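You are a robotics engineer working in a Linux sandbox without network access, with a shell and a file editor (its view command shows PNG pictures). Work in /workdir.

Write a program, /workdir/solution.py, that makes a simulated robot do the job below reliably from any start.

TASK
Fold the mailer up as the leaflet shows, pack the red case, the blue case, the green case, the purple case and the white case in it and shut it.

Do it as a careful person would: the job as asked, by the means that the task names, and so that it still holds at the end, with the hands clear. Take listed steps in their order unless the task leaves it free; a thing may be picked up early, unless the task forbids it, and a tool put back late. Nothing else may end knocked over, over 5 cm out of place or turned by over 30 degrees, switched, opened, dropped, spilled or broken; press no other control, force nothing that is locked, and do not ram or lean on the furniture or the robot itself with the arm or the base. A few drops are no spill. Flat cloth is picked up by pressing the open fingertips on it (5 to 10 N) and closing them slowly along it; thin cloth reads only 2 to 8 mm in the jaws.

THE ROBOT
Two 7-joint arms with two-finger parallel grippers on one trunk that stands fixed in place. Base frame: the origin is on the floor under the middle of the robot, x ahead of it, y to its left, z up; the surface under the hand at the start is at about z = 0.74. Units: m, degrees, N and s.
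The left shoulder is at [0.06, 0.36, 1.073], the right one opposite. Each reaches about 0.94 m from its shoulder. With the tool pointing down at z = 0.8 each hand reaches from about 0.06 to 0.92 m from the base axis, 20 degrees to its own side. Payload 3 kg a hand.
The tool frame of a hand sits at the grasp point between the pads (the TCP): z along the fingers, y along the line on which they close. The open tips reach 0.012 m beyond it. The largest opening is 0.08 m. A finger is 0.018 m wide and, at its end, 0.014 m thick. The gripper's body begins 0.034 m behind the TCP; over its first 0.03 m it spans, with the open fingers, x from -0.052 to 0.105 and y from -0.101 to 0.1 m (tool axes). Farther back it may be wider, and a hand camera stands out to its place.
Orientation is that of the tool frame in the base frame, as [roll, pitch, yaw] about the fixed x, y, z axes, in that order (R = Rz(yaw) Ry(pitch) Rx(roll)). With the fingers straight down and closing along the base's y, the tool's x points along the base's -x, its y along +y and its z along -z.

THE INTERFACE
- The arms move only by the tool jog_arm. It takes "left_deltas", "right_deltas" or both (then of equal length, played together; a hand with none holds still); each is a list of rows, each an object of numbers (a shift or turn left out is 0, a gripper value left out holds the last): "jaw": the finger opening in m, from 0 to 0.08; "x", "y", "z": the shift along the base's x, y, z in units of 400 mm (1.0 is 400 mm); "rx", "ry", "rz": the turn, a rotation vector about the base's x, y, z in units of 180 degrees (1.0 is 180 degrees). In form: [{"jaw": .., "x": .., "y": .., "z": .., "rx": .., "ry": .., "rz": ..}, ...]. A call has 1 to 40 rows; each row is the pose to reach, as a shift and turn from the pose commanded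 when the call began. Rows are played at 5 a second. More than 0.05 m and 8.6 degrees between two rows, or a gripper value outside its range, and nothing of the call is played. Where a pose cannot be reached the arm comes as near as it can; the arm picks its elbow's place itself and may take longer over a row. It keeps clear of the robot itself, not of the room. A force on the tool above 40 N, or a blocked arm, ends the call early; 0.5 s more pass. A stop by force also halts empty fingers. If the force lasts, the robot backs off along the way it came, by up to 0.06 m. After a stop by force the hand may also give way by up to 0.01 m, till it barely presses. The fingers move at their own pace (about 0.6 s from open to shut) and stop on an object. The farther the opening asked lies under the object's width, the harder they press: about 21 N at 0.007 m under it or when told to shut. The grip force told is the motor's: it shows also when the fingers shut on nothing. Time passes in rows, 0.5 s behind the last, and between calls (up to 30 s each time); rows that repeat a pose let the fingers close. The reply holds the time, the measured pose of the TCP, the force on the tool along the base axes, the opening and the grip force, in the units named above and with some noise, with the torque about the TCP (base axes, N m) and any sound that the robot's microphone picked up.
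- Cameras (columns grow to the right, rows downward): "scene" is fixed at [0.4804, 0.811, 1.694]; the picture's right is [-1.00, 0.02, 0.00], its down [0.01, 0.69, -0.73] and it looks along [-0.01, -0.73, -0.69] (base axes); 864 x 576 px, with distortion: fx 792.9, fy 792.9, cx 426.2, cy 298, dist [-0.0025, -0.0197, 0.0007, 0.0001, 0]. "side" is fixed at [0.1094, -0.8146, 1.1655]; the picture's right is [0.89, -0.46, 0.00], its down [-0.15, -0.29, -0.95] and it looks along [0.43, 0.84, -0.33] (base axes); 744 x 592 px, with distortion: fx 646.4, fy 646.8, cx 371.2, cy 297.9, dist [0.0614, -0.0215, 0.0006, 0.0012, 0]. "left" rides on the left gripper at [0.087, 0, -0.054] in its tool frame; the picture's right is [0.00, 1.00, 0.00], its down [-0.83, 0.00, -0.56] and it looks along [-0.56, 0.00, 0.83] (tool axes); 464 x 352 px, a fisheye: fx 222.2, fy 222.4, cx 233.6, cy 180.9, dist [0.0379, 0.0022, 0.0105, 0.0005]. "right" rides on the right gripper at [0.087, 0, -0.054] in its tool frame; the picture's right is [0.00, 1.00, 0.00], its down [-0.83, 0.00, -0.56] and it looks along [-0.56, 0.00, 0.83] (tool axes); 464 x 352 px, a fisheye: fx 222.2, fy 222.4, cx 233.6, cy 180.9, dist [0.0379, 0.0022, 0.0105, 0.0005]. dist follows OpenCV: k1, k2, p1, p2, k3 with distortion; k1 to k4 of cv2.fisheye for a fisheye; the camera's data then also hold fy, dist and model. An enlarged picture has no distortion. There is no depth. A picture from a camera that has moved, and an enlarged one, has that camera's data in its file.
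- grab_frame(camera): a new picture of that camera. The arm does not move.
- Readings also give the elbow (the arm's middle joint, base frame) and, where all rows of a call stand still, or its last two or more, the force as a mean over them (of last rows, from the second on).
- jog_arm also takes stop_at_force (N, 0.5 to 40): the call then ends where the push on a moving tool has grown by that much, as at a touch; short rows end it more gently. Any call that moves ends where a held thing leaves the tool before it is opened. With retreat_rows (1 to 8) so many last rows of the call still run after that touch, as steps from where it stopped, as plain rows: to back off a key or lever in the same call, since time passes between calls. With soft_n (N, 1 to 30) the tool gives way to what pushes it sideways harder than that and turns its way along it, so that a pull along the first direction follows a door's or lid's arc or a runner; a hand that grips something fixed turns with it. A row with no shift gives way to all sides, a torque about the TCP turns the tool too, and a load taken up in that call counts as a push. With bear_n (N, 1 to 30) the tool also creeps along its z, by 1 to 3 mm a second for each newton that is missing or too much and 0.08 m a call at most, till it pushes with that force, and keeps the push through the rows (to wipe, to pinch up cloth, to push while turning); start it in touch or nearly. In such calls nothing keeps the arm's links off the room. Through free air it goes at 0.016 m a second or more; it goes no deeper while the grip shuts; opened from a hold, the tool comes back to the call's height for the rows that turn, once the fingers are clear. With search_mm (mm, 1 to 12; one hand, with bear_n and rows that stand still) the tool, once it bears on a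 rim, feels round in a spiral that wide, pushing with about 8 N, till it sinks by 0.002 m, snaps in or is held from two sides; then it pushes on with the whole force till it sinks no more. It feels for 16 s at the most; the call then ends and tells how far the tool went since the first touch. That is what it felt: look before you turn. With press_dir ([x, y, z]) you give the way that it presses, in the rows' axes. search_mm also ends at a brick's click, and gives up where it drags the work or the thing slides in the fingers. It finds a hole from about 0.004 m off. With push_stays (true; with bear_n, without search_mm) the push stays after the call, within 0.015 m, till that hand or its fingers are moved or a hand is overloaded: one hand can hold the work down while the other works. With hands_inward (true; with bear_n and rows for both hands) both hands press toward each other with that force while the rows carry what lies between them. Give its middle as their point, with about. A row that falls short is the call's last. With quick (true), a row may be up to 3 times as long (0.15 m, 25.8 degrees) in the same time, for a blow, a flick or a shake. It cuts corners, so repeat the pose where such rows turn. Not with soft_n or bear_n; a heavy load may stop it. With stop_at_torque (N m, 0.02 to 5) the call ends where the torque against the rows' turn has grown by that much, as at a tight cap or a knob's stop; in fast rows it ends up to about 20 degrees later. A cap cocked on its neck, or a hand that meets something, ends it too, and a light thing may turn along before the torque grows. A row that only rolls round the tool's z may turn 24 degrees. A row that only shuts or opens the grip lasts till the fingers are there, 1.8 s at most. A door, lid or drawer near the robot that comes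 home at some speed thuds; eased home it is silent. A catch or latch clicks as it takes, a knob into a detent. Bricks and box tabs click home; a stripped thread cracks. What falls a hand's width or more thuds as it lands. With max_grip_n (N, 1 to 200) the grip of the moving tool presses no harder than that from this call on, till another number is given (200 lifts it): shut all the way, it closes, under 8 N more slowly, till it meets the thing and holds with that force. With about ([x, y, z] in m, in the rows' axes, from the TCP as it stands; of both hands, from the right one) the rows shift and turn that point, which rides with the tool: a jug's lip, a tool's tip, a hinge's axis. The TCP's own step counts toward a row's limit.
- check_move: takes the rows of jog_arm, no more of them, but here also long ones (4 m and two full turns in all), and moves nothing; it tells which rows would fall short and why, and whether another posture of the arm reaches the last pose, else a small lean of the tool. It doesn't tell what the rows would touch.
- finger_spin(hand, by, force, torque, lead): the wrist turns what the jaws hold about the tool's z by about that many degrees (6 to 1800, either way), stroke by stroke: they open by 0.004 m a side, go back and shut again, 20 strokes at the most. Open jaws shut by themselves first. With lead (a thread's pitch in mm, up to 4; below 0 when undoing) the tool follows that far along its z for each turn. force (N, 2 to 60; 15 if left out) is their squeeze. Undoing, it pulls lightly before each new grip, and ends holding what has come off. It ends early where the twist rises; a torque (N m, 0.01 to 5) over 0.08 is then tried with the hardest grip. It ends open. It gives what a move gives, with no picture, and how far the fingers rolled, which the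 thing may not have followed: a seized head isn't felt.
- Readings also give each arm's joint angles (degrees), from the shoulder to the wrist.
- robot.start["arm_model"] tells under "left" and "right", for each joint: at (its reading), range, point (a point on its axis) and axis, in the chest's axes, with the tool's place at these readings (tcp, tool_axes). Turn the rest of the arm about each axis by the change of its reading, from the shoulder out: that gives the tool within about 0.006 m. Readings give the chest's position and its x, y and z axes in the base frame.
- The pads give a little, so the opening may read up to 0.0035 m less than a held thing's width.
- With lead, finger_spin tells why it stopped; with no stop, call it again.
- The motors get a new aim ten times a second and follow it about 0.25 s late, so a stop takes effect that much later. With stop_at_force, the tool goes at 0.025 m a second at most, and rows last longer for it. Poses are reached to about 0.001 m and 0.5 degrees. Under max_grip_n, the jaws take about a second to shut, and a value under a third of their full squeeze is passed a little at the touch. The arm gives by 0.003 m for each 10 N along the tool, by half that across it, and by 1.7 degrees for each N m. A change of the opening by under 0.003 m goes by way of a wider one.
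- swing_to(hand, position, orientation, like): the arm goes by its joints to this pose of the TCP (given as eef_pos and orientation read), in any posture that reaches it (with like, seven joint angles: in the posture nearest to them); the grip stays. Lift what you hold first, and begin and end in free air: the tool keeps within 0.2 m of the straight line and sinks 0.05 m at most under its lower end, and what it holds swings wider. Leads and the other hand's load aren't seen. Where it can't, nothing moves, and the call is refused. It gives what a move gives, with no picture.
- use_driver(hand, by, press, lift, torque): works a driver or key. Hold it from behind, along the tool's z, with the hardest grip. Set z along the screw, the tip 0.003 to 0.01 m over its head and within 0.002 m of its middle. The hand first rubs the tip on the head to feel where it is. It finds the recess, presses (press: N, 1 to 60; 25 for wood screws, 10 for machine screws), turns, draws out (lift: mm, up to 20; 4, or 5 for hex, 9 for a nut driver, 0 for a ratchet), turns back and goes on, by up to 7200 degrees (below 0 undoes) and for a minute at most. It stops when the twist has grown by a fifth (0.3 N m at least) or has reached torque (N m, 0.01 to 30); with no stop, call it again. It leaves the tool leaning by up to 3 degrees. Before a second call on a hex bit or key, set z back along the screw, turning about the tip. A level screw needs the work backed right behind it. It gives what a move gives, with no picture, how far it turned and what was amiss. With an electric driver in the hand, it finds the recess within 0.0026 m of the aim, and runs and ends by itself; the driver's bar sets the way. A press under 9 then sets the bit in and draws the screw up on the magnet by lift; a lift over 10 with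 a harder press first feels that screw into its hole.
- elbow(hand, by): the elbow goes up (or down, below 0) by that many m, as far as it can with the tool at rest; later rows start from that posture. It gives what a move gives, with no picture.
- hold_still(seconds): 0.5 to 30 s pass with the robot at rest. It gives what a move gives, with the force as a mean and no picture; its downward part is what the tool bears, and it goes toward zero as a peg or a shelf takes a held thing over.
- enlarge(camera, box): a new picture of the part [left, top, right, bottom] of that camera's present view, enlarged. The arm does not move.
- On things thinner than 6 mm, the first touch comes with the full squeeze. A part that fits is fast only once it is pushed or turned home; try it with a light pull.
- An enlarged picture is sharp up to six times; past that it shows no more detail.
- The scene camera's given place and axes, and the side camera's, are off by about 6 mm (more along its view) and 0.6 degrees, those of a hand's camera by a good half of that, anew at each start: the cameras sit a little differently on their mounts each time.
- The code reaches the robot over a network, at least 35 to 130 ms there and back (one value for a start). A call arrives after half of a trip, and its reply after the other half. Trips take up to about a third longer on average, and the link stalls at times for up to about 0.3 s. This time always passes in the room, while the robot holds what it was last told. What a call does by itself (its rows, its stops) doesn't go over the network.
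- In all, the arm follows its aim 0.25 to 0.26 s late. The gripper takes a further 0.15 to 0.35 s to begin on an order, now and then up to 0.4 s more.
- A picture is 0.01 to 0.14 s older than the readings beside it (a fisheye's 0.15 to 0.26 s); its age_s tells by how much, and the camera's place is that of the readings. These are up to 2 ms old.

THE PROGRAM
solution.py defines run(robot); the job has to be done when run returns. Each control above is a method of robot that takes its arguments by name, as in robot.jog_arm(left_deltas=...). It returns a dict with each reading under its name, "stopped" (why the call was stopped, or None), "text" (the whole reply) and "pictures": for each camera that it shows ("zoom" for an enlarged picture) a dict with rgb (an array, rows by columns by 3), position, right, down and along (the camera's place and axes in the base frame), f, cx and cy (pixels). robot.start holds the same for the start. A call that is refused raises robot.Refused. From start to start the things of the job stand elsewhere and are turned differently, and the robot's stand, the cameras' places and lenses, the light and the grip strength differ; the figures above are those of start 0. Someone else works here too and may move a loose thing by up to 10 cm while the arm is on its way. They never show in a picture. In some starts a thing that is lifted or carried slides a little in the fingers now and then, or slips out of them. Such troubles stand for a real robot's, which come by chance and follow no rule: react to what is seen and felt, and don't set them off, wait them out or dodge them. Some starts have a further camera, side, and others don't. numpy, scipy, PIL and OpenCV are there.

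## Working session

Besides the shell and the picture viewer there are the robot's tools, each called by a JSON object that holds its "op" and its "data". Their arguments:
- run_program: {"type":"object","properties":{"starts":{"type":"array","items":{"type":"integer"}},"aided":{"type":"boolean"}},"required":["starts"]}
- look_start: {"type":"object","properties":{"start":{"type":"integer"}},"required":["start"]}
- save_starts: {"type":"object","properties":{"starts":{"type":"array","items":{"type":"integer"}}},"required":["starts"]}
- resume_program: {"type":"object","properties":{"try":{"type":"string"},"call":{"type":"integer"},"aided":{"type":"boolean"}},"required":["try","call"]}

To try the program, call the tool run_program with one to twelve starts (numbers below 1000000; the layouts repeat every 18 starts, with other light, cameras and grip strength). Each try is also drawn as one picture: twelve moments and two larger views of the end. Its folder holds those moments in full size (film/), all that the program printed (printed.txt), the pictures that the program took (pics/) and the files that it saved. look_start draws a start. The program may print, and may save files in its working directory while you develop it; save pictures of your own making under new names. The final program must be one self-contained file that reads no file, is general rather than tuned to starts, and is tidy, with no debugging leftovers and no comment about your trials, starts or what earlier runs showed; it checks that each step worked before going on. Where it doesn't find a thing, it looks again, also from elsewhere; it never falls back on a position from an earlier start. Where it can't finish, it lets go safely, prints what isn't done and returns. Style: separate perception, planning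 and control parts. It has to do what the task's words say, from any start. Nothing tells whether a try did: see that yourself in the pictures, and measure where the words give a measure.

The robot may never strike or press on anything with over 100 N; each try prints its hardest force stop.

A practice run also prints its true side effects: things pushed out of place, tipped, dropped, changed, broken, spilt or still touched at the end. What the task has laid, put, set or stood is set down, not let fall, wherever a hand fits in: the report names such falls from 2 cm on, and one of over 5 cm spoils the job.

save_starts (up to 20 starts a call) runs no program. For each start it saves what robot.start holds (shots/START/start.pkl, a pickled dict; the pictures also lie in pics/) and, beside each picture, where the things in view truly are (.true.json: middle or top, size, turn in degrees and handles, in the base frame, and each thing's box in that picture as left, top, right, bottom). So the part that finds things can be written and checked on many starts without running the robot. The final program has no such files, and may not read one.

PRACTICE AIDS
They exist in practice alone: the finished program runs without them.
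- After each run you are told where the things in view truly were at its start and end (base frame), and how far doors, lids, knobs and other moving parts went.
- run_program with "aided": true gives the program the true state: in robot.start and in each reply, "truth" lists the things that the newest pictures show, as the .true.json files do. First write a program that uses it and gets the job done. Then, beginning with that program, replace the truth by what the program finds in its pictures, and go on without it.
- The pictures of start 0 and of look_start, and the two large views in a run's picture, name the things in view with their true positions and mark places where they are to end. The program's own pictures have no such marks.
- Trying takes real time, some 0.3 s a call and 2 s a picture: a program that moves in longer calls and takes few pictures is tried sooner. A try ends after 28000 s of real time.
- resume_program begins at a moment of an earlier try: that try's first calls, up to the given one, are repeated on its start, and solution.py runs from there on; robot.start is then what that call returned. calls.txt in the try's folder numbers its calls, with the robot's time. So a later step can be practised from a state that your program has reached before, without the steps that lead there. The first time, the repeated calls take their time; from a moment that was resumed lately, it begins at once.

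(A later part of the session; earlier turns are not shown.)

```bash
cd /workdir && cat src/b_see.py
```

```text
# ======================================================================================================================
# Perception
# ======================================================================================================================

def sample(image, pixels, border=0.0):
    """Values of an image at the given (column, row) places."""
    pixels = np.asarray(pixels, np.float32)
    grid = pixels.reshape(-1, pixels.shape[-2], 2)
    values = cv2.remap(image, grid, None, cv2.INTER_LINEAR, borderMode=cv2.BORDER_CONSTANT, borderValue=(border,) * 3)
    return values.reshape(pixels.shape[:-1] + image.shape[2:])


class View:
    """One picture of a hand camera, with the camera's place in the table frame."""

    def __init__(self, hand, picture, opening, mount, grey=None):
        self.hand, self.picture, self.mount = hand, picture, mount
        self.place = np.array(picture['position']) * 1000 - TABLE_Z * UP
        self.axes = np.array([picture[key] for key in ('right', 'down', 'along')]).T
        self.rgb = picture['rgb'].astype(np.float32)
        self.clear = self._clear_of_hand(opening)
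        self.balance(self._commonest_grey() if grey is None else grey)

    def balance(self, grey):
        """Takes the camera's colour cast out; `grey` is the table's colour."""
        self.grey = grey
        self.colour = self.rgb / grey.astype(np.float32)
        red, green, blue = np.moveaxis(self.colour, -1, 0)
        self.light = (red + green + blue) / 3
        self.brown = (red - blue) / (self.light + 20)
        self.shade = np.log(cv2.GaussianBlur(self.light, (0, 0), 0.7) + 10)
        self.card = (self.brown > 0.2) & (green > blue) & (green > 0.6 * red) & (red > green)

    def _commonest_grey(self):
        rgb = cv2.blur(self.rgb, (3, 3))[self.clear]
        tint = np.log(rgb[:, [0, 2]] + 1) - np.log(rgb[:, [1]] + 1)
        pale = (rgb.min(1) > 60) & (rgb.max(1) < 250) & (abs(tint[:, 0] - tint[:, 1]) < 0.25) & (abs(tint).max(1) < 0.2)
        red, blue = np.exp(np.median(tint[pale], 0)) if pale.any() else (1, 1)
        return vec(red, 1, blue)

    def _pixels(self, local):
        """Fisheye projection of points in the camera's axes."""
        picture = self.picture
        radius = np.hypot(local[..., 0], local[..., 1]) + 1e-9
        angle = np.arctan2(radius, local[..., 2])
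        scale = angle * np.polyval([*picture['dist'][::-1], 1], np.minimum(angle, 1.5) ** 2) / radius
        return local[..., :2] * scale[..., None] * (picture['f'], picture['fy']) + (picture['cx'], picture['cy'])

    def project(self, points, mount=None):
        """Pixels of points in the table frame. The mount is the camera's shift and turn from its given place."""
        mount = self.mount if mount is None else mount
        turn = Rotation.from_rotvec(mount[3:], degrees=True).as_matrix()
        return self._pixels(((points - self.place) @ self.axes - mount[:3]) @ turn)

    def _clear_of_hand(self, opening):
        """Pixels that show the room rather than the lens's rim, the fingers or the gripper's body."""
        rows, columns = np.indices(self.rgb.shape[:2])
        right, down = (columns - self.picture['cx']) / self.picture['f'], (rows - self.picture['cy']) / self.picture['f']
        clear = ((np.hypot(right, down) < 1.02) & (down < 0.66 - 0.24 * right ** 2)).astype(np.uint8)
        to_camera = np.array([(0, 1, 0), (-0.827, 0, -0.563), (-0.563, 0, 0.827)]).T
        share = np.linspace(0, 1, 12)[:, None, None, None]
        for s in (1, -1):
            for section in [(-2, 14), (17, 14), (-2, -10), (19, -10)], [(-2, -8), (20, -4), (0, -36), (42, -36)]:
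                corners = np.array([(x, s * (opening / 2 + y), z) for x in (-12, 12) for y, z in section])
                points = (corners[:, None] * share + corners[None] * (1 - share)).reshape(-1, 3)
                pixels = self._pixels((points - (87, 0, -54)) @ to_camera)
                cv2.fillConvexPoly(clear, cv2.convexHull(pixels.astype(np.int32)), 0)
        return ndimage.binary_erosion(clear, iterations=3)

    def shows(self, pixels):
        return sample(self.clear.astype(np.float32), pixels) > 0.99

    def silhouette(self, mailer, zoom=2):
        """Mask of the mailer as this camera would see it, `zoom` times finer than the picture."""
        mask = np.zeros(np.multiply(self.clear.shape, zoom), np.uint8)
        share = np.linspace(0, 1, 8, endpoint=False)[None, :, None]
        for lower, upper in mailer.faces().values():
            rings = [(face[:, None] * (1 - share) + np.roll(face, -1, 0)[:, None] * share).reshape(-1, 3) for face in (lower, upper)]
            lower, upper = np.round(((self.project(np.array(rings)) + 0.5) * zoom - 0.5) * 8).astype(np.int32)
            strips = np.stack([lower, np.roll(lower, -1, 0), np.roll(upper, -1, 0), upper], 1)
            for polygons in [lower], [upper], strips[::2], strips[1::2]:
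                cv2.fillPoly(mask, list(polygons), 1, shift=3)
        return mask


class Grid:
    """A top view of a part of the table: rows go along x, columns along y."""

    def __init__(self, low, high, cell):
        self.low, self.cell = np.array(low, float), cell
        self.shape = tuple(np.ceil((np.array(high) - self.low) / cell).astype(int))
        self.points = np.moveaxis(np.mgrid[:self.shape[0], :self.shape[1]], 0, -1) * cell + self.low

    def mask(self, polygons):
        mask = np.zeros(self.shape, np.uint8)
        for polygon in polygons:
            cv2.fillPoly(mask, [np.round((polygon[:, :2] - self.low)[:, ::-1] / self.cell * 8).astype(np.int32)], 1, shift=3)
        return mask.astype(bool)

    def value(self, image, points):
        return ndimage.map_coordinates(image, np.moveaxis((points - self.low) / self.cell, -1, 0), order=1, mode='nearest')


def search_mailer(views, guess, turns):
    """Rough search of the whole table for the card's shape, trying the guess turned by each of `turns`."""
    grid = Grid((150, -600), (1100, 600), 4.0)
    seen = []
    for view in views:
        pixels = view.project(at_height(grid.points, CARD))
        seen.append((view, pixels, (sample(view.card.astype(np.float32), pixels) - 0.5) * view.shows(pixels)))
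    best = -np.inf, guess
    for turn in turns:
        trial = guess.moved(guess.pose + (0, 0, turn))
        score = 0
        for view, pixels, evidence in seen:
            if trial.folds:
                shape = sample(view.silhouette(trial, 1), pixels).astype(np.float32)
            else:
                shape = grid.mask([faces[0] for faces in trial.faces().values()]).astype(np.float32)
            template = 2 * shape - cv2.dilate(shape, np.ones((13, 13)))
            score = score + np.fft.irfft2(np.fft.rfft2(evidence) * np.conj(np.fft.rfft2(template)), grid.shape)
        peak = np.unravel_index(np.argmax(score), grid.shape)
        if score[peak] > best[0]:
            shift = wrap(np.array(peak), np.array(grid.shape)) * grid.cell
            best = score[peak], trial.moved(trial.pose + (*shift, 0))
    return best[1]


class Rims:
    """Points along the edges of both faces of all panels."""

    def __init__(self):
        self.parts = {}
        for name, panel in PANELS.items():
            points, directions = panel.rim()
            self.parts[name] = np.concatenate([[at_height(points + step * directions, z) for step in (0, 1)] for z in (0, CARD)], 1)
        self.owner = np.concatenate([[name] * part.shape[1] for name, part in self.parts.items()])

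    def of(self, mailer):
        """The points in the table frame, and as many again 1 mm farther along their edges."""
        frames = mailer.frames()
        return np.concatenate([part @ frames[name][0].T + frames[name][1] for name, part in self.parts.items()], 1)


RIMS = Rims()


def match_edges(view, mailer, reach):
    """Pairs the points on the mailer's expected outline with the card's edge in the picture, up to `reach` pixels off.

    Returns the points' numbers, the outline's normals, the edge's pixels, and how many points should have shown."""
    pixels, ahead = view.project(RIMS.of(mailer))
    along = (ahead - pixels) / (np.linalg.norm(ahead - pixels, axis=1, keepdims=True) + 1e-9)
    normals = along[:, ::-1] * (1, -1)
    mask = view.silhouette(mailer)

    def covered(offsets):
        return sample(mask, (pixels[:, None] + normals[:, None] * np.array(offsets)[:, None] + 0.5) * 2 - 0.5) > 0

    normals[covered([1.0])[:, 0]] *= -1
    inner, outer = covered([-0.8, -2.5]), covered([0.9, 2, 3.5, 5])
    offsets = np.arange(-reach - 2, reach + 2.1, 0.5)
    lines = pixels[:, None] + normals[:, None] * offsets[:, None]
    usable = np.flatnonzero(inner.all(1) & ~outer.any(1) & view.shows(lines[:, abs(offsets) < 4]).all(1))
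    if not len(usable):
        return usable, normals[usable], pixels[usable], 0
    lines, normals = lines[usable], normals[usable]
    brown = sum(sample(view.brown, lines + along[usable, None] * k) for k in (-1, 0, 1)) / 3
    drop = -ndimage.gaussian_filter1d(brown, 1.5, axis=1, order=1)
    inside, outside = np.roll(brown, 4, 1), np.roll(brown, -4, 1)
    good = (inside > 0.2) & (inside < 0.95) & (abs(outside) < 0.2) & (abs(offsets) <= reach) & view.shows(lines)
    merit = np.where(good, drop * (1 - 0.5 * (offsets / reach) ** 2), 0)
    rows, peak = np.arange(len(usable)), np.clip(merit.argmax(1), 1, len(offsets) - 2)
    before, top, after = (drop[rows, peak + k] for k in (-1, 0, 1))
    fine = np.clip((after - before) / (2 * np.maximum(2 * top - before - after, 1e-6)), -1, 1)
    edges = lines[rows, peak] + normals * fine[:, None] * 0.5
    found = merit[rows, peak] > 0.015
    return usable[found], normals[found], edges[found], len(usable)


@dataclass
class Fit:
    mailer: Mailer
    mounts: dict
    matched: float          # share of the expected outline that was found in its place
    spread: np.ndarray      # standard deviations of x, y and yaw


def fit_mailer(views, guess, loose=None, calibrate=False, reaches=(12, 8, 5, 3, 3)):
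    """Fits the mailer's outline to the pictures. `loose` tells for each uncertain fold how far off it may be.

    With `calibrate`, the cameras' mounts are fitted too."""
    loose = loose or {}
    hands = sorted({view.hand for view in views}) if calibrate else []
    mounts = {view.hand: view.mount for view in views}
    prior = np.concatenate([guess.pose, [guess.folds.get(name, 0) for name in loose], np.zeros(6 * len(hands)), [-0.3]])
    leeway = np.concatenate([[30, 30, 15], list(loose.values()), *[[3.5, 3.5, 4, 0.35, 0.35, 0.35]] * len(hands), [0.1]])

    def unpack(x):
        fitted = x[3 + len(loose):-1].reshape(-1, 6)
        return guess.moved(x[:3], dict(zip(loose, x[3:]))), {**mounts, **dict(zip(hands, fitted))}

    def misfit(x, matches):
        mailer, mount = unpack(x)
        points = RIMS.of(mailer)[0]
        return np.concatenate([((view.project(points[index], mount[view.hand]) - edges) * normals).sum(1) + x[-1]
                               for view, (index, normals, edges, _) in zip(views, matches)])

    x = prior.copy()
    for reach in reaches:
        mailer, mount = unpack(x)
        for view in views:
            view.mount = mount[view.hand]
        matches = [match_edges(view, mailer, reach) for view in views]
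        errors = misfit(x, matches)
        slopes = np.stack([(misfit(x + 0.01 * step, matches) - errors) / 0.01 for step in np.eye(len(x))], 1)
        step = np.zeros(len(x))
        for width in np.geomspace(reach, reach / 4, 5):
            weights = 0.3 / (1 + ((errors + slopes @ step) / width) ** 2) ** 2
            normal = slopes.T * weights @ slopes + np.diag(leeway ** -2.0)
            step = -np.linalg.solve(normal, slopes.T * weights @ errors + (x - prior) / leeway ** 2)
        x = x + step
    expected = sum(match[3] for match in matches)
    errors = misfit(x, matches)
    return Fit(*unpack(x), (abs(errors) < 1.5).sum() / max(expected, 30), np.sqrt(np.diag(np.linalg.inv(normal))[:3]))


def likeness(view, mailer):
    """How well the mailer's outline covers the card in a picture, and its raised rims lie on edges."""
    points = RIMS.of(mailer)
    pixels, ahead = view.project(points[:, points[0, :, 2] > 8]) if points[0, :, 2].max() > 8 else view.project(points[:, :1])
    normals = (ahead - pixels)[:, ::-1] * (1, -1) / (np.linalg.norm(ahead - pixels, axis=1, keepdims=True) + 1e-9)
    across = sample(view.shade, pixels[:, None] + normals[:, None] * np.arange(-2, 3)[:, None])
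    contrast = np.minimum(abs(across[:, 2:] - across[:, :-2]).max(1), 0.3)
    return ((view.card - 0.5) * view.clear * view.silhouette(mailer, 1)).sum() + 8 * (contrast - 0.13) @ view.shows(pixels)


OPEN_LIDS = [{'back wall': 50, 'lid': 38}, {'back wall': 26, 'lid': 2}]      # where a lid that is let go springs back to


def best_fold(views, mailer, name):
    """The mailer with a fold, and those that go with it, as the pictures show them best; in doubt it stays as it is."""
    if name == 'front wall':
        trials = [{name: wall, 'wall top': top, 'inner wall': inner} for wall in range(0, 91, 10)
                  for top, inner in ((0, 0), (25, 0), (50, 0), (70, 0), (55, 45), (82, 97))]
    elif name == 'lid':
        trials = [{'back wall': wall, name: lid} for wall in range(10, 91, 10) for lid in range(0, 91, 10)]
    elif name in ('wall top', 'inner wall') or name == 'back wall' and mailer.folds.get('lid'):
        trials = []
    else:
        trials = [{name: angle} for angle in range(-44 if 'ear' in name else 0, 121, 4)]

    def score(folds):
        change = sum(abs(angle - mailer.folds.get(name, 0)) for name, angle in folds.items())
        return sum(likeness(view, mailer.moved(folds=folds)) for view in views) - 0.5 * change

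    return mailer.moved(folds=max([{}, *trials], key=score))


def refit_mailer(views, guess, unsure, turn):
    """Fits a mailer that may have been shifted and turned by up to `turn`, and whose `unsure` folds may be at any angle."""
    loose = {**{name: 3 for name, angle in guess.folds.items() if angle}, **dict.fromkeys(unsure, 8)}
    shapes = [guess] + [guess.moved(folds=folds) for folds in OPEN_LIDS if 'lid' in unsure]
    fits = []
    for search, shape in itertools.product((False, True), shapes):
        fit = fit_mailer(views, search_mailer(views, shape, range(-turn, turn + 1, 6)) if search else shape, loose)
        if unsure:
            mailer = shape.moved(fit.mailer.pose)
            for name in unsure:
                mailer = best_fold(views, mailer, name)
            fit = fit_mailer(views, mailer, loose, reaches=(6, 4, 3))
        fits.append(fit)
        if fit.matched > 0.8:
            break
    return max(fits, key=lambda fit: fit.matched)


@dataclass
class Case:
    name: str
    pose: np.ndarray        # x, y and the yaw of one of its sides
    merit: float = 0.0

    def outline(self):
        half = CASE_WIDTH / 2
        return placed(rectangle(-half, half, -half, half), self.pose)


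def has_tint(colour, name):
    """Pixels of the named case's hue."""
    red, green, blue = np.moveaxis(colour + 4, -1, 0)
    if name == 'red':
        return (red > 1.7 * green) & (red > 1.5 * blue) & (blue > 0.75 * green)
    if name == 'blue':
        return (blue > 1.4 * green) & (blue > 1.45 * red) & (green > 0.85 * red)
    if name == 'green':
        return (green > 1.4 * red) & (green > 1.15 * blue)
    if name == 'purple':
        return (blue > 1.35 * green) & (red > 1.18 * green) & (blue > red)
    return (np.ptp(colour, axis=-1) < 0.22 * green) & (green > 45)


class TopView:
    """A picture redrawn from above at the height of the cases' tops."""

    def __init__(self, view, grid, top):
        pixels = view.project(at_height(grid.points, top))
        self.grid, self.colour, self.shown = grid, sample(view.colour, pixels), view.shows(pixels)
        rays = at_height(grid.points, top) - view.place
        self.grain = (rays ** 2).sum(-1) / abs(rays[..., 2]) / view.picture['f']

    def ring_score(self, name):
        """How well each cell matches the gold ring in the middle of the named case's top."""
        red, green, blue = np.moveaxis(self.colour, -1, 0)
        gold = np.ascontiguousarray({'white': red - blue, 'green': red}.get(name, green))
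        half, span = round(11 / self.grid.cell), round(28 / self.grid.cell) | 1
        radius = np.hypot(*np.mgrid[-half:half + 1, -half:half + 1]) * self.grid.cell
        blur = 0.5 + 0.8 * min(self.grain[self.shown].mean(), 1.8) if self.shown.any() else 1
        template = np.exp(-0.5 * ((radius - 5.6) / blur) ** 2).astype(np.float32)
        match = np.pad(cv2.matchTemplate(gold, template, cv2.TM_CCOEFF_NORMED), half)
        tinted = cv2.blur((has_tint(self.colour, name) & self.shown).astype(np.float32), (span, span))
        return np.clip(match, 0, 1) * np.clip(2.5 * tinted - 0.4, 0, 1) * self.shown

    def square(self, centre):
        """The yaw of a case's top round a centre, and how clearly its sides show (0 to 1)."""
        yaws = np.arange(-45, 45)
        side = np.stack(np.meshgrid(np.arange(14, 22.1, 0.5), np.arange(-13, 14), indexing='ij'), -1)
        points = np.array([[placed(side, (*centre, yaw + quarter)) for quarter in (0, 90, 180, 270)] for yaw in yaws])
        profile = sample(np.log(self.colour + 10), (points - self.grid.low)[..., ::-1] / self.grid.cell).mean(3)
        steps = np.linalg.norm(profile[:, :, 3:] - profile[:, :, :-3], axis=-1).max(2)
        strength = ndimage.gaussian_filter1d(np.sqrt(steps).sum(1), 2, mode='wrap')
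        return yaws[strength.argmax()], min(1.0, 4 * (1 - strength.min() / (strength.max() + 1e-9)))


def measure_case(view, name, place, top):
    """The case near a place in one picture, and the picture's grain there in mm."""
    above = TopView(view, Grid(place - 36, place + 36, 0.5), top)
    score = above.ring_score(name) * (np.linalg.norm(above.grid.points - place, axis=-1) < 10)
    centre = above.grid.points[np.unravel_index(score.argmax(), score.shape)] if score.any() else place
    yaw, clearness = above.square(centre)
    return Case(name, vec(*centre, yaw), score.max() * clearness), above.grain.mean()


def least_merit(name, grain):
    """Coarse pictures mislead more easily, and printed paper can pass for the white case."""
    return np.interp(grain, (1, 1.5), (0.68, 0.79)) if name == 'white' else np.interp(grain, (2.5, 3.5), (0.55, 0.68))


def find_cases(views, names, centre, reach, top=CASE_HEIGHT):
    """Those of the named cases that show within reach of a place."""
    grid = Grid(centre - reach - 20, centre + reach + 20, 1.25)
    tops = [TopView(view, grid, top) for view in views]
    found = {}
    for name in names:
        votes = sum(ndimage.maximum_filter(above.ring_score(name), 3) ** 4 for above in tops)
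        votes = ndimage.gaussian_filter(votes, 1)
        peaks = (votes == ndimage.maximum_filter(votes, 25)) & (votes > 0.03)
        best = 0.0
        for place in grid.points[peaks][np.argsort(-votes[peaks])[:3]]:
            sightings = [(case, grain) for case, grain in (measure_case(view, name, place, top) for view in views)
                         if case.merit > least_merit(name, grain)]
            trust = sum(case.merit ** 2 for case, _ in sightings)
            if trust > best:
                best, found[name] = trust, max(sightings, key=lambda pair: pair[0].merit ** 2 / pair[1])[0]
    return found


@dataclass
class Table:
    grid: Grid
    free: np.ndarray        # cells of bare table, or under the mailer or a case
    edge: np.ndarray        # a point of the near edge, and the bearing from there into the table

    def depth(self, points):
        """How far points lie behind the near edge."""
        return (points - self.edge[:2]) @ heading(self.edge[2])


def map_table(views, mailer, cases):
    """Finds the bare table as the smooth grey region round the mailer, and its near edge."""
    grid = Grid((200, -600), (1100, 600), 3.0)
    blank = grid.mask([faces[0] for faces in mailer.faces().values()])
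    away = ndimage.distance_transform_edt(~blank) * grid.cell
    seeds = (away > 9) & (away < 40) & (grid.points[..., 0] > mailer.pose[0])
    free = np.zeros(grid.shape, bool)
    for view in views:
        shade = np.log(cv2.GaussianBlur(view.colour, (0, 0), 0.8) + 10)
        slope = np.hypot(*np.gradient(shade.mean(2)))
        labels, count = ndimage.label(ndimage.binary_opening((slope < 0.035) & (np.ptp(shade, axis=2) < 0.17) & view.clear))
        pixels = view.project(at_height(grid.points, 0))
        regions = ndimage.map_coordinates(labels, np.moveaxis(pixels[..., ::-1], -1, 0), order=0)
        seeded = np.bincount(regions[seeds], minlength=count + 1) > 40
        free |= seeded[regions] & (regions > 0)

    columns = np.flatnonzero(free.sum(0) > 5)
    if not len(columns):
        return None
    nearest = grid.points[free[:, columns].argmax(0), columns]

    def support(angle):
        depths = nearest @ heading(angle)
        votes = (abs(depths[:, None] - depths) < 4).sum(1) - (depths < depths[:, None] - 15).sum(1)
        return votes.max(), -abs(angle), depths[votes.argmax()], angle

    votes, _, depth, angle = max(support(angle) for angle in np.arange(-12, 12.1, 0.5))
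    if votes < 30:
        return None
    table = Table(grid, free, vec(*heading(angle) * (depth - 6), angle))
    loose = blank | grid.mask([case.outline() for case in cases])
    free |= ndimage.distance_transform_edt(~loose) * grid.cell < 8
    table.free = ndimage.binary_closing(free, iterations=5) & (table.depth(grid.points) > 0)
    return table
```

```bash
cd /workdir && cat src/c_plan.py src/d_ctrl.py
```

```text
# ======================================================================================================================
# Planning
# ======================================================================================================================

TIP = 12.2                      # from the TCP to the fingertips
FINGER_WIDTH, FINGER_DEPTH = 18.4, 14.7
SHOULDER = {'left': vec(60, 360), 'right': vec(60, -360)}
AZIMUTH = {'left': 115.0, 'right': 245.0}       # middle of the directions in which a hand can point its camera side
AZIMUTH_RANGE = 130.0
REACH = 792.0                   # from the shoulder, fingers down
ELBOW_UP, ELBOW_OUT = 10.0, 70.0                # angles of the upper arm's joint; an elbow that is out keeps the wrists apart
TRAVEL_HEIGHT = 170.0
GRIP_HEIGHT = 22.0              # of the TCP over a case's bottom
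CARRY_HEIGHT = GRIP_HEIGHT + 46
LEAD_X = 62.0                   # where along the mailer the leading hand works on the front wall and the lid
SLOTS = np.array([(46, 27), (46, -17), (-46, 27), (-46, -17), (0, 5)], float)


@dataclass
class Pose:
    """Place and axes of a tool, and the opening to go with them (None keeps it)."""
    at: np.ndarray
    axes: np.ndarray
    jaw: float = None

    def shifted(self, x=0.0, y=0.0, z=0.0):
        return replace(self, at=self.at + (x, y, z))

    def at_height(self, z):
        return replace(self, at=vec(*self.at[:2], z))

    def opened(self, jaw):
        return replace(self, jaw=jaw)


class Frame:
    """A frame on the table. A mirrored one lets either hand play the part that is written for the mailer's +x side."""

    def __init__(self, pose=(0, 0, 0), side=1):
        self.origin = vec(pose[0], pose[1], 0)
        self.turn, self.flip = rot('z', pose[2]) @ np.diag([side, 1, 1]), np.diag([1, side, 1])

    def to_table(self, pose):
        return Pose(self.origin + self.turn @ pose.at, self.turn @ pose.axes @ self.flip, pose.jaw)

    def from_table(self, pose):
        return Pose(self.turn.T @ (pose.at - self.origin), self.turn.T @ pose.axes @ self.flip, pose.jaw)


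def tool(azimuth, lean=0.0, roll=0.0):
    """Fingers down with the camera toward `azimuth`; the hand leans toward its camera and rolls about that direction."""
    return rot('z', azimuth) @ np.diag([1.0, -1, -1]) @ rot('y', -lean) @ rot('x', roll)


def fingertip(point, axes, offset, jaw):
    """The pose that puts a spot at the end of the fingers (`offset` along the tool's x and y) on a point."""
    return Pose(vec(*point) - axes @ (*offset, TIP), axes, jaw)


def blade(point, jaw=0.0):
    """Pushing with the narrow face of the shut fingers that looks away from the camera."""
    return fingertip(point, tool(0, -1, 0.6), (-FINGER_WIDTH / 2, 0), jaw)


def far_pad(point, roll, jaw):
    """Working with the pad of the finger on the lid's side; the hand stands beside the mailer."""
    return fingertip(point, tool(0, 0, roll), (0, -jaw / 2), jaw)


def near_pad(point, roll, jaw):
    return fingertip(point, tool(0, 0, roll), (0, jaw / 2), jaw)


def interpolate(hand, start, end, shares):
    """Poses between two others; the hand turns the way round that its wrist allows."""
    azimuths = [AZIMUTH[hand] + wrap(bearing(pose.axes[:, 0]) - AZIMUTH[hand]) for pose in (start, end)]
    first, last = (rot('z', -azimuth) @ pose.axes for azimuth, pose in zip(azimuths, (start, end)))
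    tilt = Rotation.from_matrix(first.T @ last).as_rotvec()
    return [Pose(start.at + (end.at - start.at) * share,
                 rot('z', np.interp(share, (0, 1), azimuths)) @ first @ Rotation.from_rotvec(tilt * share).as_matrix(), end.jaw)
            for share in shares]


def angle_between(first, second):
    return np.degrees(Rotation.from_matrix(first.axes.T @ second.axes).magnitude())


def rows_along(starts, paths, step, turn):
    """Cuts the hands' paths into equally many rows of at most `step` mm and `turn` degrees."""
    rows, last = {hand: [] for hand in paths}, dict(starts)
    for k in range(max(map(len, paths.values()))):
        goals = {hand: path[min(k, len(path) - 1)] for hand, path in paths.items()}
        count = 1
        for hand, goal in goals.items():
            quarters = interpolate(hand, last[hand], goal, np.linspace(0, 1, 5))
            angle = 4 * max(map(angle_between, quarters, quarters[1:]))
            count = max(count, int(np.ceil(max(np.linalg.norm(goal.at - last[hand].at) / step, angle / turn) - 1e-6)))
        for hand, goal in goals.items():
            rows[hand] += interpolate(hand, last[hand], goal, np.arange(1, count + 1) / count)
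        last = goals
    return rows


def steps(start, end, step):
    """Evenly spaced values after `start` up to `end`."""
    return np.linspace(start, end, int(np.ceil(abs(end - start) / step)) + 1)[1:]


# ---- Paths of the fingers on the card, in the mailer frame ----

def folding_tip(angle, length):
    """Distance from the hinge and height of a fingertip that holds a panel at an angle, 9 mm inside its free edge."""
    if angle <= 90:
        out, height = (0, CARD / 2) + length * heading(angle) + CARD / 2 * heading(angle - 90)
        return vec(out, max(height - 9, 1.2))
    return (0, CARD / 2) + (length - 9) * heading(angle) + CARD / 2 * heading(angle - 90)


def ear_push(angle, end):
    """A corner of the shut fingers low against the front (end -1) or back (end 1) ear of a standing side; it rolls, not slides."""
    along, normal = heading(-90 - angle), heading(-angle)
    corner = vec(FINGER_WIDTH / 2 if angle > 90 else -FINGER_WIDTH / 2, FINGER_DEPTH)
    distance = np.interp(angle, (0, 25), (28, 39)) - FINGER_WIDTH * (angle > 90)
    x, y = (96.5, -53.5) + distance * along + CARD / 2 * normal - corner
    return fingertip((x, -end * y, 12), tool(0, 2), (0, 0), 0)


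def front_point(wall, top, inner, distance):
    """(y, z) on the outer face of the inner wall, `distance` from its hinge, with the front's three folds at these angles."""
    point, direction = vec(-56.5, CARD / 2), 180
    for fold, length in (wall, 36.8), (top, 7.2), (inner, distance):
        direction -= fold
        point = point + length * heading(direction)
    return point + CARD / 2 * heading(direction + 90)


def front_push(wall, top, inner, force=0.0):
    """The back of the far finger against the front, near its free edge, pressing along the front wall with that force."""
    upright = wall + top + inner > 90
    point = front_point(wall, top, inner, 26) + (2, 0) if upright else front_point(wall, top, inner, 37) + (1, -11)
    return fingertip((LEAD_X, *point + force * heading(-wall) / (1.3, 2.5)), tool(0, 0, np.interp(wall, (0, 60), (15, 10))), (0, -27), 28)


def front_wall_push(wall, jaw=80.0):
    """The near pad against the front wall; the far finger stays high over an inner wall that is already bent."""
    y, z = (-56.5, CARD / 2) + 36.8 * heading(180 - wall) + CARD / 2 * heading(270 - wall)
    return near_pad((LEAD_X, y + 2, z - 6), 40, jaw)


def astride_front(z, roll):
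    """One finger outside the front wall and the other on the inner wall."""
    return near_pad((LEAD_X, np.interp(z, (20, 32), (-57, -59.5)), z), roll, np.interp(z, (14, 28), (30, 34)))


FLAP_HINGE, FLAP_LENGTH, FLAP_STAND = 197.3, 28.2, 40.0
TUCK = 44.0                     # how far from the lid's nose the far finger stands while the flap is tucked in


def flap_pinch(point, squeeze=None, sink=0.0, give=0.0):
    """The near finger stands on the lid while the far pad is at a point (out from the flap's hinge, up)."""
    out, up = point
    raised = 13 if up > CARD else 0
    span = vec(out + FLAP_STAND + raised, up - CARD)
    jaw = np.linalg.norm(span) - raised
    pose = far_pad((40, FLAP_HINGE + out, up - sink), bearing(span), jaw)
    return Pose(pose.at, rot('x', give) @ pose.axes, None if squeeze is None else jaw - squeeze)


def flap_tip(angle):
    """Where the far pad's end has to be to hold the flap at an angle."""
    edge = point = (0, CARD / 2) + FLAP_LENGTH * heading(angle) + CARD / 2 * heading(angle - 90)
    for _ in range(4):
        roll = bearing(point + (FLAP_STAND + 13, -CARD))
        point = edge - 9 * heading(max(angle, roll + 90))
        point[1] = max(point[1], 0.5)
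    return point


def lid_point(wall, lid, short=0.0):
    """(y, z) on the lid's outer face, `short` of its nose, with the back wall and the lid folded by these angles."""
    return (56.5, CARD / 2) + 37.5 * heading(wall) + (103.3 - short) * heading(wall + lid) + CARD / 2 * heading(wall + lid - 90)


def on_front_corner():
    """The helping hand's shut fingers on the front wall, leaning out of the lid's way."""
    return fingertip((-86, -57.9, 39.6), tool(-100, 20), (-4.5, 0), 0)


def nose_push(wall, lid, roll=0.0):
    """The far pad behind the lid's nose."""
    y, z = lid_point(wall, lid) - 2.5 * np.clip((80 - wall) / 50, 0, 1) * heading(wall + lid)
    return far_pad((LEAD_X, y, z - 11), roll, 80)


def lid_press(wall, gape, short, roll=0.0, jaw=80.0, sink=0.0):
    """The far pad's end on the lid, which stands `gape` degrees open."""
    y, z = lid_point(wall, 180 - gape - wall, short)
    return far_pad((LEAD_X, y, z - sink), roll, jaw)


def lid_swing(wall, lid):
    """The far finger behind the lid, on its nose as long as the lid leans back."""
    return nose_push(wall, lid) if wall + lid < 97 else lid_press(wall, 180 - wall - lid, 14)


def lid_lowering(wall, gape, sink=0.0):
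    """The far pad on the middle of the lid, with the lid's nose clear of the gripper's body."""
    short = np.interp(gape, (24, 50, 62, 72, 85), (TUCK, 52, 56, 45, 42))
    return lid_press(wall, gape, short, np.interp(gape, (24, 40, 62, 75), (-2, 0, -7, 0)), sink=sink)


def nose_press(gape, lift=0.0):
    """The helping hand's shut fingers on the lid's nose."""
    y, z = lid_point(90, 90 - gape)
    return Pose(vec(-78, y, z + TIP + lift), tool(180, 6), 0)


def tucking_grip(gape, flap, distance, short, squeeze=0.0):
    """The far pad's end on the lid and the near pad on the flap, which is folded by `flap`, `distance` from its hinge."""
    lid = 180 - gape
    on_lid = lid_point(90, 90 - gape, short)
    on_flap = lid_point(90, 90 - gape) - CARD / 2 * heading(lid - 90) + min(distance, FLAP_LENGTH) * heading(lid + flap)
    span, past = on_lid - on_flap - CARD / 2 * heading(lid + flap - 90), max(0, distance - FLAP_LENGTH)
    jaw = np.sqrt(span @ span - past ** 2)
    return far_pad((LEAD_X, *on_lid), bearing(span) + bearing((jaw, past)), jaw).opened(None if squeeze is None else jaw - squeeze)


# ---- Room on the table ----

SIDES_ROOM, EARS_ROOM = rectangle(-165, 165, -32, 32), rectangle(-142, 142, -114, 114)
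STATION_ROOM = mirrored([(118, -140), (118, 95), (160, 112), (160, 198), (90, 262)])
PIVOT = vec(0, 43)              # middle of the flat blank
FINGER_PRINT = np.array([(x, s * y) for x in (-11, 0, 11) for y in (26, 37, 48) for s in (1, -1)])
HAND_PRINT = np.array([(x, y) for x in (-36, 0, 36) for y in (-101, -50, 50, 101)] + [(x, y) for x in (-52, 70, 105) for y in (-50, 0, 50)])


def clearance(grid, mask):
    """Distance of each cell from the marked ones."""
    return ndimage.distance_transform_edt(~mask) * grid.cell if mask.any() else np.full(grid.shape, 1000.0)


def stretch(hand, points):
    return np.linalg.norm(points - SHOULDER[hand], axis=-1)


def hand_at(pose, side):
    """The hand that is on this side of a mailer."""
    return 'left' if side * heading(pose[2])[1] > 0 else 'right'


def other_hand(hand):
    return 'left' if hand == 'right' else 'right'


def lead_side(pose):
    """The side of the mailer whose hand reaches the flap more easily."""
    return min((1, -1), key=lambda side: stretch(hand_at(pose, side), placed((40 * side, 210), pose)))


def choose_station(table, mailer):
    """A pose at the near edge, with the mailer's front hanging over it and room for the hands on both sides."""
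    room = clearance(table.grid, ~table.free & (table.depth(table.grid.points) > 15))
    outline = np.concatenate([np.linspace(a, b, 6) for a, b in zip(STATION_ROOM[1:-2], STATION_ROOM[2:-1])])

    def cost(pose):
        cramped = np.clip(95 - table.grid.value(room, placed(outline, pose)), 0, None).mean()
        needs = [(side, (65 * side, 155)) for side in (1, -1)] + [(lead_side(pose), (40 * lead_side(pose), 215))]
        farthest = max(stretch(hand_at(pose, side), placed(point, pose)) for side, point in needs)
        return (cramped + max(0, farthest - REACH + 15) + 0.03 * np.linalg.norm(pose[:2] - mailer.pose[:2])
                - 0.1 * table.depth(pose[:2]))

    places = itertools.product((85, 74), np.arange(-250, 251, 5))
    return min((vec(*placed(place, table.edge), table.edge[2] - 90) for place in places), key=cost)


@dataclass
class Slide:
    """How a hand that pinches a side wall moves the mailer."""
    hand: str
    grip: Pose              # in the mailer frame
    poses: list             # of the mailer

    def swept(self, mailer):
        return [faces[0] for pose in self.poses for faces in mailer.moved(pose).faces().values()]


def plan_slide(start, goal):
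    """The mailer turns about its middle while that goes straight; the hand is the one whose wrist allows the turn."""
    options = []
    ends = np.array([placed(PIVOT, start), placed(PIVOT, goal)])
    for turn in wrap(goal[2] - start[2]) + vec(0, 360, -360):
        for hand, side, azimuth in itertools.product(SHOULDER, (1, -1), (90, -90)):
            first = wrap(start[2] + azimuth - AZIMUTH[hand])
            twist = max(abs(first), abs(first + turn))
            farthest = max(stretch(hand, placed((96.5 * side, 0), pose)) for pose in (start, goal))
            cost = abs(turn) + 0.2 * farthest + 0.3 * abs(wrap(goal[2] + azimuth - 180)) + 20 * max(0, twist - AZIMUTH_RANGE)
            options.append((cost, turn, hand, side, azimuth))
    _, turn, hand, side, azimuth = min(options)
    poses = []
    for share in steps(0, 1, 1 / max(abs(turn) / 5, np.linalg.norm(ends[1] - ends[0]) / 12, 1)):
        yaw = start[2] + turn * share
        poses.append(vec(*placed(-PIVOT, (*(ends[0] + (ends[1] - ends[0]) * share), yaw)), yaw))
    return Slide(hand, Pose(vec(98 * side, 0, 28), tool(azimuth)), poses)


class Obstacles:
    """What a hand that grips a case has to keep clear of."""

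    def __init__(self, table, mailer, cases):
        self.grid = grid = table.grid
        faces = [face for pair in mailer.faces().values() for face in pair]
        self.low = clearance(grid, grid.mask([face for face in faces if face[:, 2].max() > 9] + [case.outline() for case in cases]))
        self.tall = clearance(grid, grid.mask([face for face in faces if face[:, 2].max() > 50]))
        self.unknown = ndimage.gaussian_filter((~table.free & (table.depth(grid.points) > 15)).astype(float), 3)

    def crowding(self, place, azimuth):
        fingers, hand = (placed(points, (*place, azimuth)) for points in (FINGER_PRINT, HAND_PRINT))
        value = self.grid.value
        return (60 * np.clip(5 - value(self.low, fingers), 0, None).mean() + 150 * value(self.unknown, fingers).mean()
< truncated lines 322-580 >
...:
        return self.frame.from_table(self.arms.aims[self.name])

    @property
    def measured(self):
        return self.frame.from_table(self.arms.measured(self.name))

    @property
    def force(self):
        return self.frame.turn.T @ self.arms.force(self.name)

    @property
    def opening(self):
        return self.arms.opening(self.name)

    def path(self, poses):
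        return {self.name: [self.frame.to_table(pose) for pose in poses]}

    def go(self, *poses, **options):
        return self.arms.move(self.path(poses), **options)

    def travel(self, pose):
        self.arms.travel({self.name: self.frame.to_table(pose)})

    def grip(self, jaw, **options):
        self.go(*[self.aim.opened(jaw)] * 3, **options)

    def steer(self, *poses, **options):
        """Goes through poses against a springy load, making up for how far the arm gave way so far."""
        give = np.clip(self.aim.at - self.measured.at, -5, 5)
        self.go(*[pose.shifted(*give) for pose in poses], **options)

    def descend(self, pose):
        """Comes down to a pose, feeling for anything in the way."""
        if self.go(pose, step=5, stop_at_force=5):
            raise Hitch('something was in the way of the fingers')
        if np.linalg.norm(self.force) < 2:
            self.arms.settle(self.name, 0.4)

    def lower(self, pose):
        self.travel(pose.at_height(max(pose.at[2] + 20, 58)))
        self.descend(pose)

    def feel_for(self, pose):
        """From just above, finds a surface that should stop the hand at this pose."""
        if not self.go(pose.shifted(z=-5), step=0.8, stop_at_force=2):
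            raise Hitch('the fingers found nothing to stand on')

    def touch(self, pose):
        self.lower(pose.shifted(z=4.5))
        self.feel_for(pose)

    def hold_down(self, force):
        """Presses on the mailer till the hand is moved again."""
        self.arms.hold_down(Pin(self.name, force, self.frame, self.frame.origin[:2] - self.arms.measured(self.name).at[:2]))

    def pin(self, pose, force):
        self.travel(pose.at_height(TRAVEL_HEIGHT))
        self.arms.swing_elbow(self.name, ELBOW_OUT)
        self.touch(pose)
        self.hold_down(force)

    def pin_card(self, y, force, jaw=56):
        """The hand leans outward, away from the working one."""
        self.pin(fingertip((-72, y, CARD), tool(180, 8), (FINGER_WIDTH / 2, 0), jaw), force)


def pry_up(hand, hinge, y, length):
    """Presses on the free edge of a flat panel and lifts it by friction. Returns how far off its place the edge was."""
    hand.touch(blade((hinge + length + 5, y, 0.2)))
    pressing, advance = hand.aim.shifted(z=0.3), 8
    for _ in range(6):
        pressing = pressing.shifted(x=-advance)
        hand.go(*[pressing] * 3, step=1.2)
        if hand.force[0] > 11:
            break
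        advance = min((13 - hand.force[0]) / 2.5, 4)
    else:
        raise Hitch('the finger did not meet the edge of the card')
    preload = hand.measured.at[0] - pressing.at[0]
    offset = hand.measured.at[0] - FINGER_WIDTH / 2 - hinge - length
    arc = [(length - preload * (1 - angle / 125)) * heading(angle) for angle in (*range(1, 10), *np.arange(10, 51, 2.5))]
    hand.go(*[pressing.shifted(x=out + preload - length, z=up) for out, up in arc])
    hand.go(blade((hinge + length + 5 + offset, y, arc[-1][1] - 4)), step=8)
    return offset


def fold_panel(hand, hinge, y, length, angle, top, dwell):
    """Folds a panel that now stands at `angle` inward to `top` and holds it there, since the card springs back."""
    def holding(fold, gap):
        out, up = folding_tip(fold, length)
        return blade((hinge + out + gap, y, up))

    if angle < 14:
        hinge += pry_up(hand, hinge, y, length)
        hand.go(holding(15, 4.5).shifted(z=5), holding(15, 4.5).shifted(z=0.5), step=5)
    else:
        hand.lower(holding(15, 8).shifted(z=2))
    hand.go(*[holding(fold, -1.5) for fold in (*range(20, 101, 5), 100, 100)])
    if hand.force[0] < 1.2:
        hand.go(holding(60, 10))
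        raise Hitch('the finger slipped over the edge of the card')
    hand.go(*[holding(fold, -1.5) for fold in steps(100, top, 5)])
    hand.arms.wait(dwell)
    hand.go(*[holding(fold, 2) for fold in steps(top, 70, 10)], holding(70, 8).shifted(z=25))


def fold_ear(hand, end):
    beside = ear_push(0, end).shifted(x=17)
    hand.lower(beside.shifted(y=-55 * end))
    hand.go(beside, step=12)
    hand.go(*[ear_push(angle, end) for angle in np.linspace(0, 158, 22)])
    hand.arms.wait(4)
    hand.go(*[ear_push(angle, end) for angle in steps(158, 70, 16)], ear_push(70, end).shifted(z=50))


def right_side(hand):
    """Pushes a side, which gives way when its ears are folded, upright again."""
    hand.lower(blade((116, 0, 26)))
    hand.go(blade((94, 0, 26)), step=2, stop_at_force=3)
    hand.go(blade((108, 0, 26)), blade((108, 0, 50)))


def slide_mailer(arms, mailer, slide):
    hand = Hand(arms, slide.hand, Frame(mailer.pose))
    hand.lower(slide.grip.opened(26))
    hand.grip(0, max_grip_n=15)
    try:
        if hand.opening < 0.8:
            raise Hitch('the fingers missed the side wall')
        arms.move({slide.hand: [Frame(pose).to_table(slide.grip) for pose in slide.poses]}, carrying=True)
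    finally:
        hand.grip(26)


def raise_front(hand, wall, top, inner):
    """Stands the overhanging front up from these folds and brings it over the ears, with a finger on either side of the wall."""
    if top + inner > 70:
        hand.lower(front_wall_push(wall).shifted(y=-12))
        hand.go(*[front_wall_push(fold) for fold in steps(wall, 86, 2)])
        hand.go(*[front_wall_push(86, jaw) for jaw in (72, 64, 56, 48, 41, 34, 34, 34)])
        hand.go(*[astride_front(34, roll) for roll in (35, 30, 25, 20, 15)])
        return
    start = front_push(wall, top, inner)
    hand.lower(start.shifted(y=-12))
    if wall < 10:
        if not hand.go(start.shifted(y=6), step=0.8, stop_at_force=2):
            raise Hitch('the finger did not meet the front edge')
        shift, wall = hand.measured.at[1] - start.at[1] - 0.5, 36
        hand.go(*[front_push(fold, top + min(fold, 7), inner + min(fold, 5), np.interp(fold, (0, 6, 36), (4, 7, 0))).shifted(y=shift)
                  for fold in (*np.arange(0, 6, 0.8), *range(6, wall + 1, 2))])
    hand.go(*[front_push(fold, top + 8, inner + 5) for fold in steps(wall, 88, 3)])
    hand.arms.wait(5)
    for folds in np.array_split(steps(top + 8, 86, 3), 4):
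        hand.go(*[front_push(90, fold, inner + 6) for fold in folds])
    hand.go(*[astride_front(37, 17)] * 3, step=3)


def press_inner_wall(hand):
    """Slides down astride the front wall, which turns the inner wall down; eases off where that catches."""
    for _ in range(5):
        for z in 32, 28, 24, 20, 14, 8, 5:
            hand.go(*[astride_front(z, np.interp(z, (28, 33), (0, 8)))] * 3, step=2, max_grip_n=200)
            if hand.force[2] > 14:
                break
        else:
            return
        hand.go(*[astride_front(37, 17)] * 3, step=3)
    raise Hitch('the inner wall would not go down')


def squeeze_front(hand):
    """Brings the inner wall up against the front wall; its tabs scrape over the floor."""
    for jaw in 26, 22, 18, 14:
        hand.go(*[near_pad((LEAD_X, -57.5, 5), 0, jaw)] * 3)
    for pull, lift in (0, 0), (2, 0), (0, 1), (4, 1), (0, 0), (6, 2):
        hand.go(*[Pose(vec(LEAD_X, -52.5 - pull, 17.5 + lift), tool(0), 0)] * 6, step=2)
        if hand.opening < 11:
            break
    if not 7 < hand.opening < 14:
        raise Hitch('the inner wall did not come up against the front wall')


def latch_front(hand, latched):
    """Eases the grip and slides down the squeezed walls till their tabs click into the floor."""
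    wall = Pose(vec(LEAD_X, -52.5, 17.5), tool(0))
    for grip, z in (14, 15), (14, 13), (11, 12), (11, 11), (8, 10), (8, 9), (6, 9), (14, 7):
        hand.go(*[wall.at_height(z)] * 3, step=1, max_grip_n=grip)
        if latched() or hand.force[2] > 26:
            break
    hand.go(wall, step=3)
    hand.grip(24, max_grip_n=200)
    hand.go(*[Pose(vec(LEAD_X, -28, 22), tool(0), 80)] * 3, step=8)


def hold_front_wall(hand, tilt):
    """Takes the mailer by its front wall and tips it forward, which lifts the lid's end off the table."""
    wall = Pose(vec(-55, -53, 27), tool(180))
    hand.lower(wall.opened(30))
    hand.grip(0, max_grip_n=200)
    if not 6 < hand.opening < 13:
        hand.grip(30)
        raise Hitch('the fingers missed the front wall')
    tip_mailer(hand, tilt)


def tip_mailer(hand, tilt):
    foot = vec(-55, -58, 0)
    hand.go(Pose(foot + rot('x', tilt) @ (0, 5, 27), rot('x', tilt) @ tool(180)), turn=1.5)


def crease_flap(hand):
    """Pinches the flap up against a finger that stands on the lid."""
    preload, top = vec(-11.4, 0), 111
    hand.lower(flap_pinch((FLAP_LENGTH + 7, -8), 0, -14))
    hand.go(flap_pinch((FLAP_LENGTH + 7, -8), 0, -10))
    hand.go(*[flap_pinch((FLAP_LENGTH, -8), 12, -10)] * 5, max_grip_n=15)
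    hand.go(*[flap_pinch(preload + (FLAP_LENGTH - k, 9.5 * k - 8), None, 10 * k - 10) for k in steps(0, 1, 0.2)])
    hand.go(*[flap_pinch(preload + (FLAP_LENGTH - 1, 1.5), None, 8, 1.2)] * 2, step=2)
    path, jaw = [], 100
    for angle in range(21, top + 1, 3):
        pose = flap_pinch(preload + flap_tip(angle), np.interp(angle, (20, 45, 80), (6, 4, 1.5)), 8, 1.2)
        if pose.jaw < jaw - 3.2 or angle == top:
            jaw = pose.jaw
        path.append(pose.opened(jaw))
    hand.go(*path)
    hand.arms.wait(2)
    clear = preload + (0.9 * FLAP_LENGTH, 0.6 * FLAP_LENGTH)
    hand.go(*[flap_pinch(preload + flap_tip(90), 0, 8, 1.2)] * 2, *[flap_pinch(clear, 0, 8, 1.2)] * 2)
    hand.go(flap_pinch(clear, None, -2), flap_pinch(clear, None, -60), step=15)


def raise_back_wall(lead, helper):
    """Lifts the lid by its nose till the back wall's fold is set; the helper holds the tipped mailer."""
    def lifting(wall):
        return nose_push(wall, min(13, wall), np.interp(wall, (3, 15), (-10, 0)))

    lead.lower(far_pad((LEAD_X, 212, 3), -10, 80))
    lead.go(far_pad((LEAD_X, 199, 3), -10, 80), *[lifting(wall) for wall in (4, 6, 8, 11, 14)], step=15)
    tip_mailer(helper, 0)
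    lead.go(*[lifting(wall) for wall in (*steps(14, 66, 4), *steps(66, 20, 6))], far_pad((LEAD_X, 205, 130), 0, 80))


def swing_lid_over(lead, helper, wall, lid):
    """Stands the back wall up from these folds and brings the lid forward. Returns how far open the lead then holds it."""
    helper.pin(on_front_corner(), 20)
    lead.lower(nose_push(wall - 5, lid).shifted(y=12))
    lead.go(nose_push(wall - 5, lid), nose_push(wall, lid), lid_swing(wall + 3, lid + 5),
            *[lid_swing(angle, lid + 13) for angle in steps(wall + 4, 82, 4)])
    first, last = 85 - lid, min(62, 78 - lid)
    lead.go(*[lid_press(83, first, 42)] * 2, step=6)
    lead.go(*[lid_lowering(min(90, 84 + 0.4 * (first - gape)), gape) for gape in steps(first, last, 2.5)])
    return last


def lower_lid(lead, helper, gape):
    """The helper presses the lid down by its nose till the lead can hold it alone, and goes back to holding the mailer."""
    aside, corner = Pose(vec(-190, -20, 130), tool(180)), on_front_corner()
    helper.go(helper.aim.shifted(z=18), helper.aim.shifted(y=-40, z=36), aside, step=20)
    helper.go(Pose(vec(-190, 20, 190), tool(180, 6)), *[nose_press(gape + 8, 30)] * 2)
    helper.arms.settle(helper.name, 0.5)
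    helper.go(nose_press(gape + 8, 3), *map(nose_press, steps(gape + 8, gape - 4, 3)))
    gapes = steps(gape - 4, 24, 3)
    lead.arms.move({**helper.path(map(nose_press, gapes)), **lead.path([lid_lowering(90, gape, -2) for gape in gapes])})
    lead.go(*[lid_press(90, 24, TUCK, 2, jaw, -3) for jaw in (75, 70, 70, 70)])
    lead.steer(*[lid_press(90, 24, TUCK, 4, 70, 1)] * 2, step=2)
    helper.go(nose_press(24, 25), aside)
    helper.go(corner.shifted(x=-30, y=-40, z=36), *[corner.shifted(y=-6, z=16)] * 2, step=20)
    helper.descend(corner.shifted(z=4.5))
    helper.feel_for(corner)
    helper.hold_down(16)


def release_lid(hand):
    """Lets the lid spring open without dragging the mailer."""
    hand.grip(80)
    way = [(y, z) for y, z in ((20, 100), (60, 122), (115, 128)) if y > hand.aim.at[1] + 40]
    hand.go(*[far_pad((LEAD_X, y, z), 0, 80) for y, z in way], far_pad((LEAD_X, 120, 165), 0, 80), step=6)


def press_lid(hand):
    """Presses home a lid whose flap is in."""
    home = Pose(vec(20, -32, 38 + TIP), tool(0), 0)
    hand.lower(home.shifted(z=45))
    hand.go(home, step=2, stop_at_force=8)


def tuck_flap(hand):
    """Bends the flap under, leads it in behind the front wall and presses the lid home."""
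    hand.steer(*[lid_press(90, 24, TUCK, 4, 70, 1)] * 3, turn=3)
    path = [tucking_grip(24, flap, 35, TUCK, np.interp(flap, (60, 90), (0, 2.5))) for flap in range(57, 118, 3)]
    hand.steer(*path, *[path[-1]] * 3, max_grip_n=200)
    for gape in 24, 22, 20, 18, 16, 14, 12:
        hand.steer(*[tucking_grip(gape, 114, 1.5 * gape - 2, TUCK, None)] * 3, turn=2)
        if hand.force[2] > 16:
            return False
    hand.steer(*[lid_press(90, 12, TUCK, 6, 58)] * 4, turn=3)
    for gape in 8, 4, 0:
        hand.steer(*[lid_press(90, gape, TUCK, -1, 58)] * 3, turn=3)
        if hand.force[2] > 14:
            return gape == 0
    return True


def lower_case(hand, pose):
    """Lowers a held case, which should stand at this pose of the hand, till it bears on something."""
    if not hand.go(pose.shifted(z=5), step=5, stop_at_force=3):
        hand.go(pose.shifted(z=-6), step=1, stop_at_force=2)


def release_case(hand):
    hand.grip(44)
    hand.go(hand.aim.shifted(z=20), *[hand.aim.at_height(85)] * 2, step=20)


def move_case(hand, start, way, goal):
    """Takes a case from one pose of the hand to another, low over the table. If that fails, it is put back."""
    def holding():
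        return abs(hand.opening - CASE_WIDTH + 1) < 3.5

    if hand.go(start.shifted(z=22), start, step=5, stop_at_force=5):
        raise Hitch('something was in the way of the fingers')
    hand.grip(0, max_grip_n=200)
    if not holding():
        hand.grip(52)
        raise Hitch('the fingers did not close on the case')
    try:
        hand.go(start.at_height(CARRY_HEIGHT), step=15, carrying=True)
        hand.go(*way, *[goal.at_height(CARRY_HEIGHT)] * 2, step=25, carrying=True)
        if not holding():
            raise Hitch('the case slipped out of the fingers')
        lower_case(hand, goal)
        if hand.aim.at[2] > goal.at[2] + 12:
            raise Hitch('something was in the way of the case')
    except Hitch:
        if holding():
            with suppress(Hitch):
                hand.go(hand.aim.at_height(CARRY_HEIGHT), *way[::-1], start.at_height(CARRY_HEIGHT), step=25)
            lower_case(hand, hand.aim.at_height(start.at[2]))
        raise
    finally:
        release_case(hand)
```

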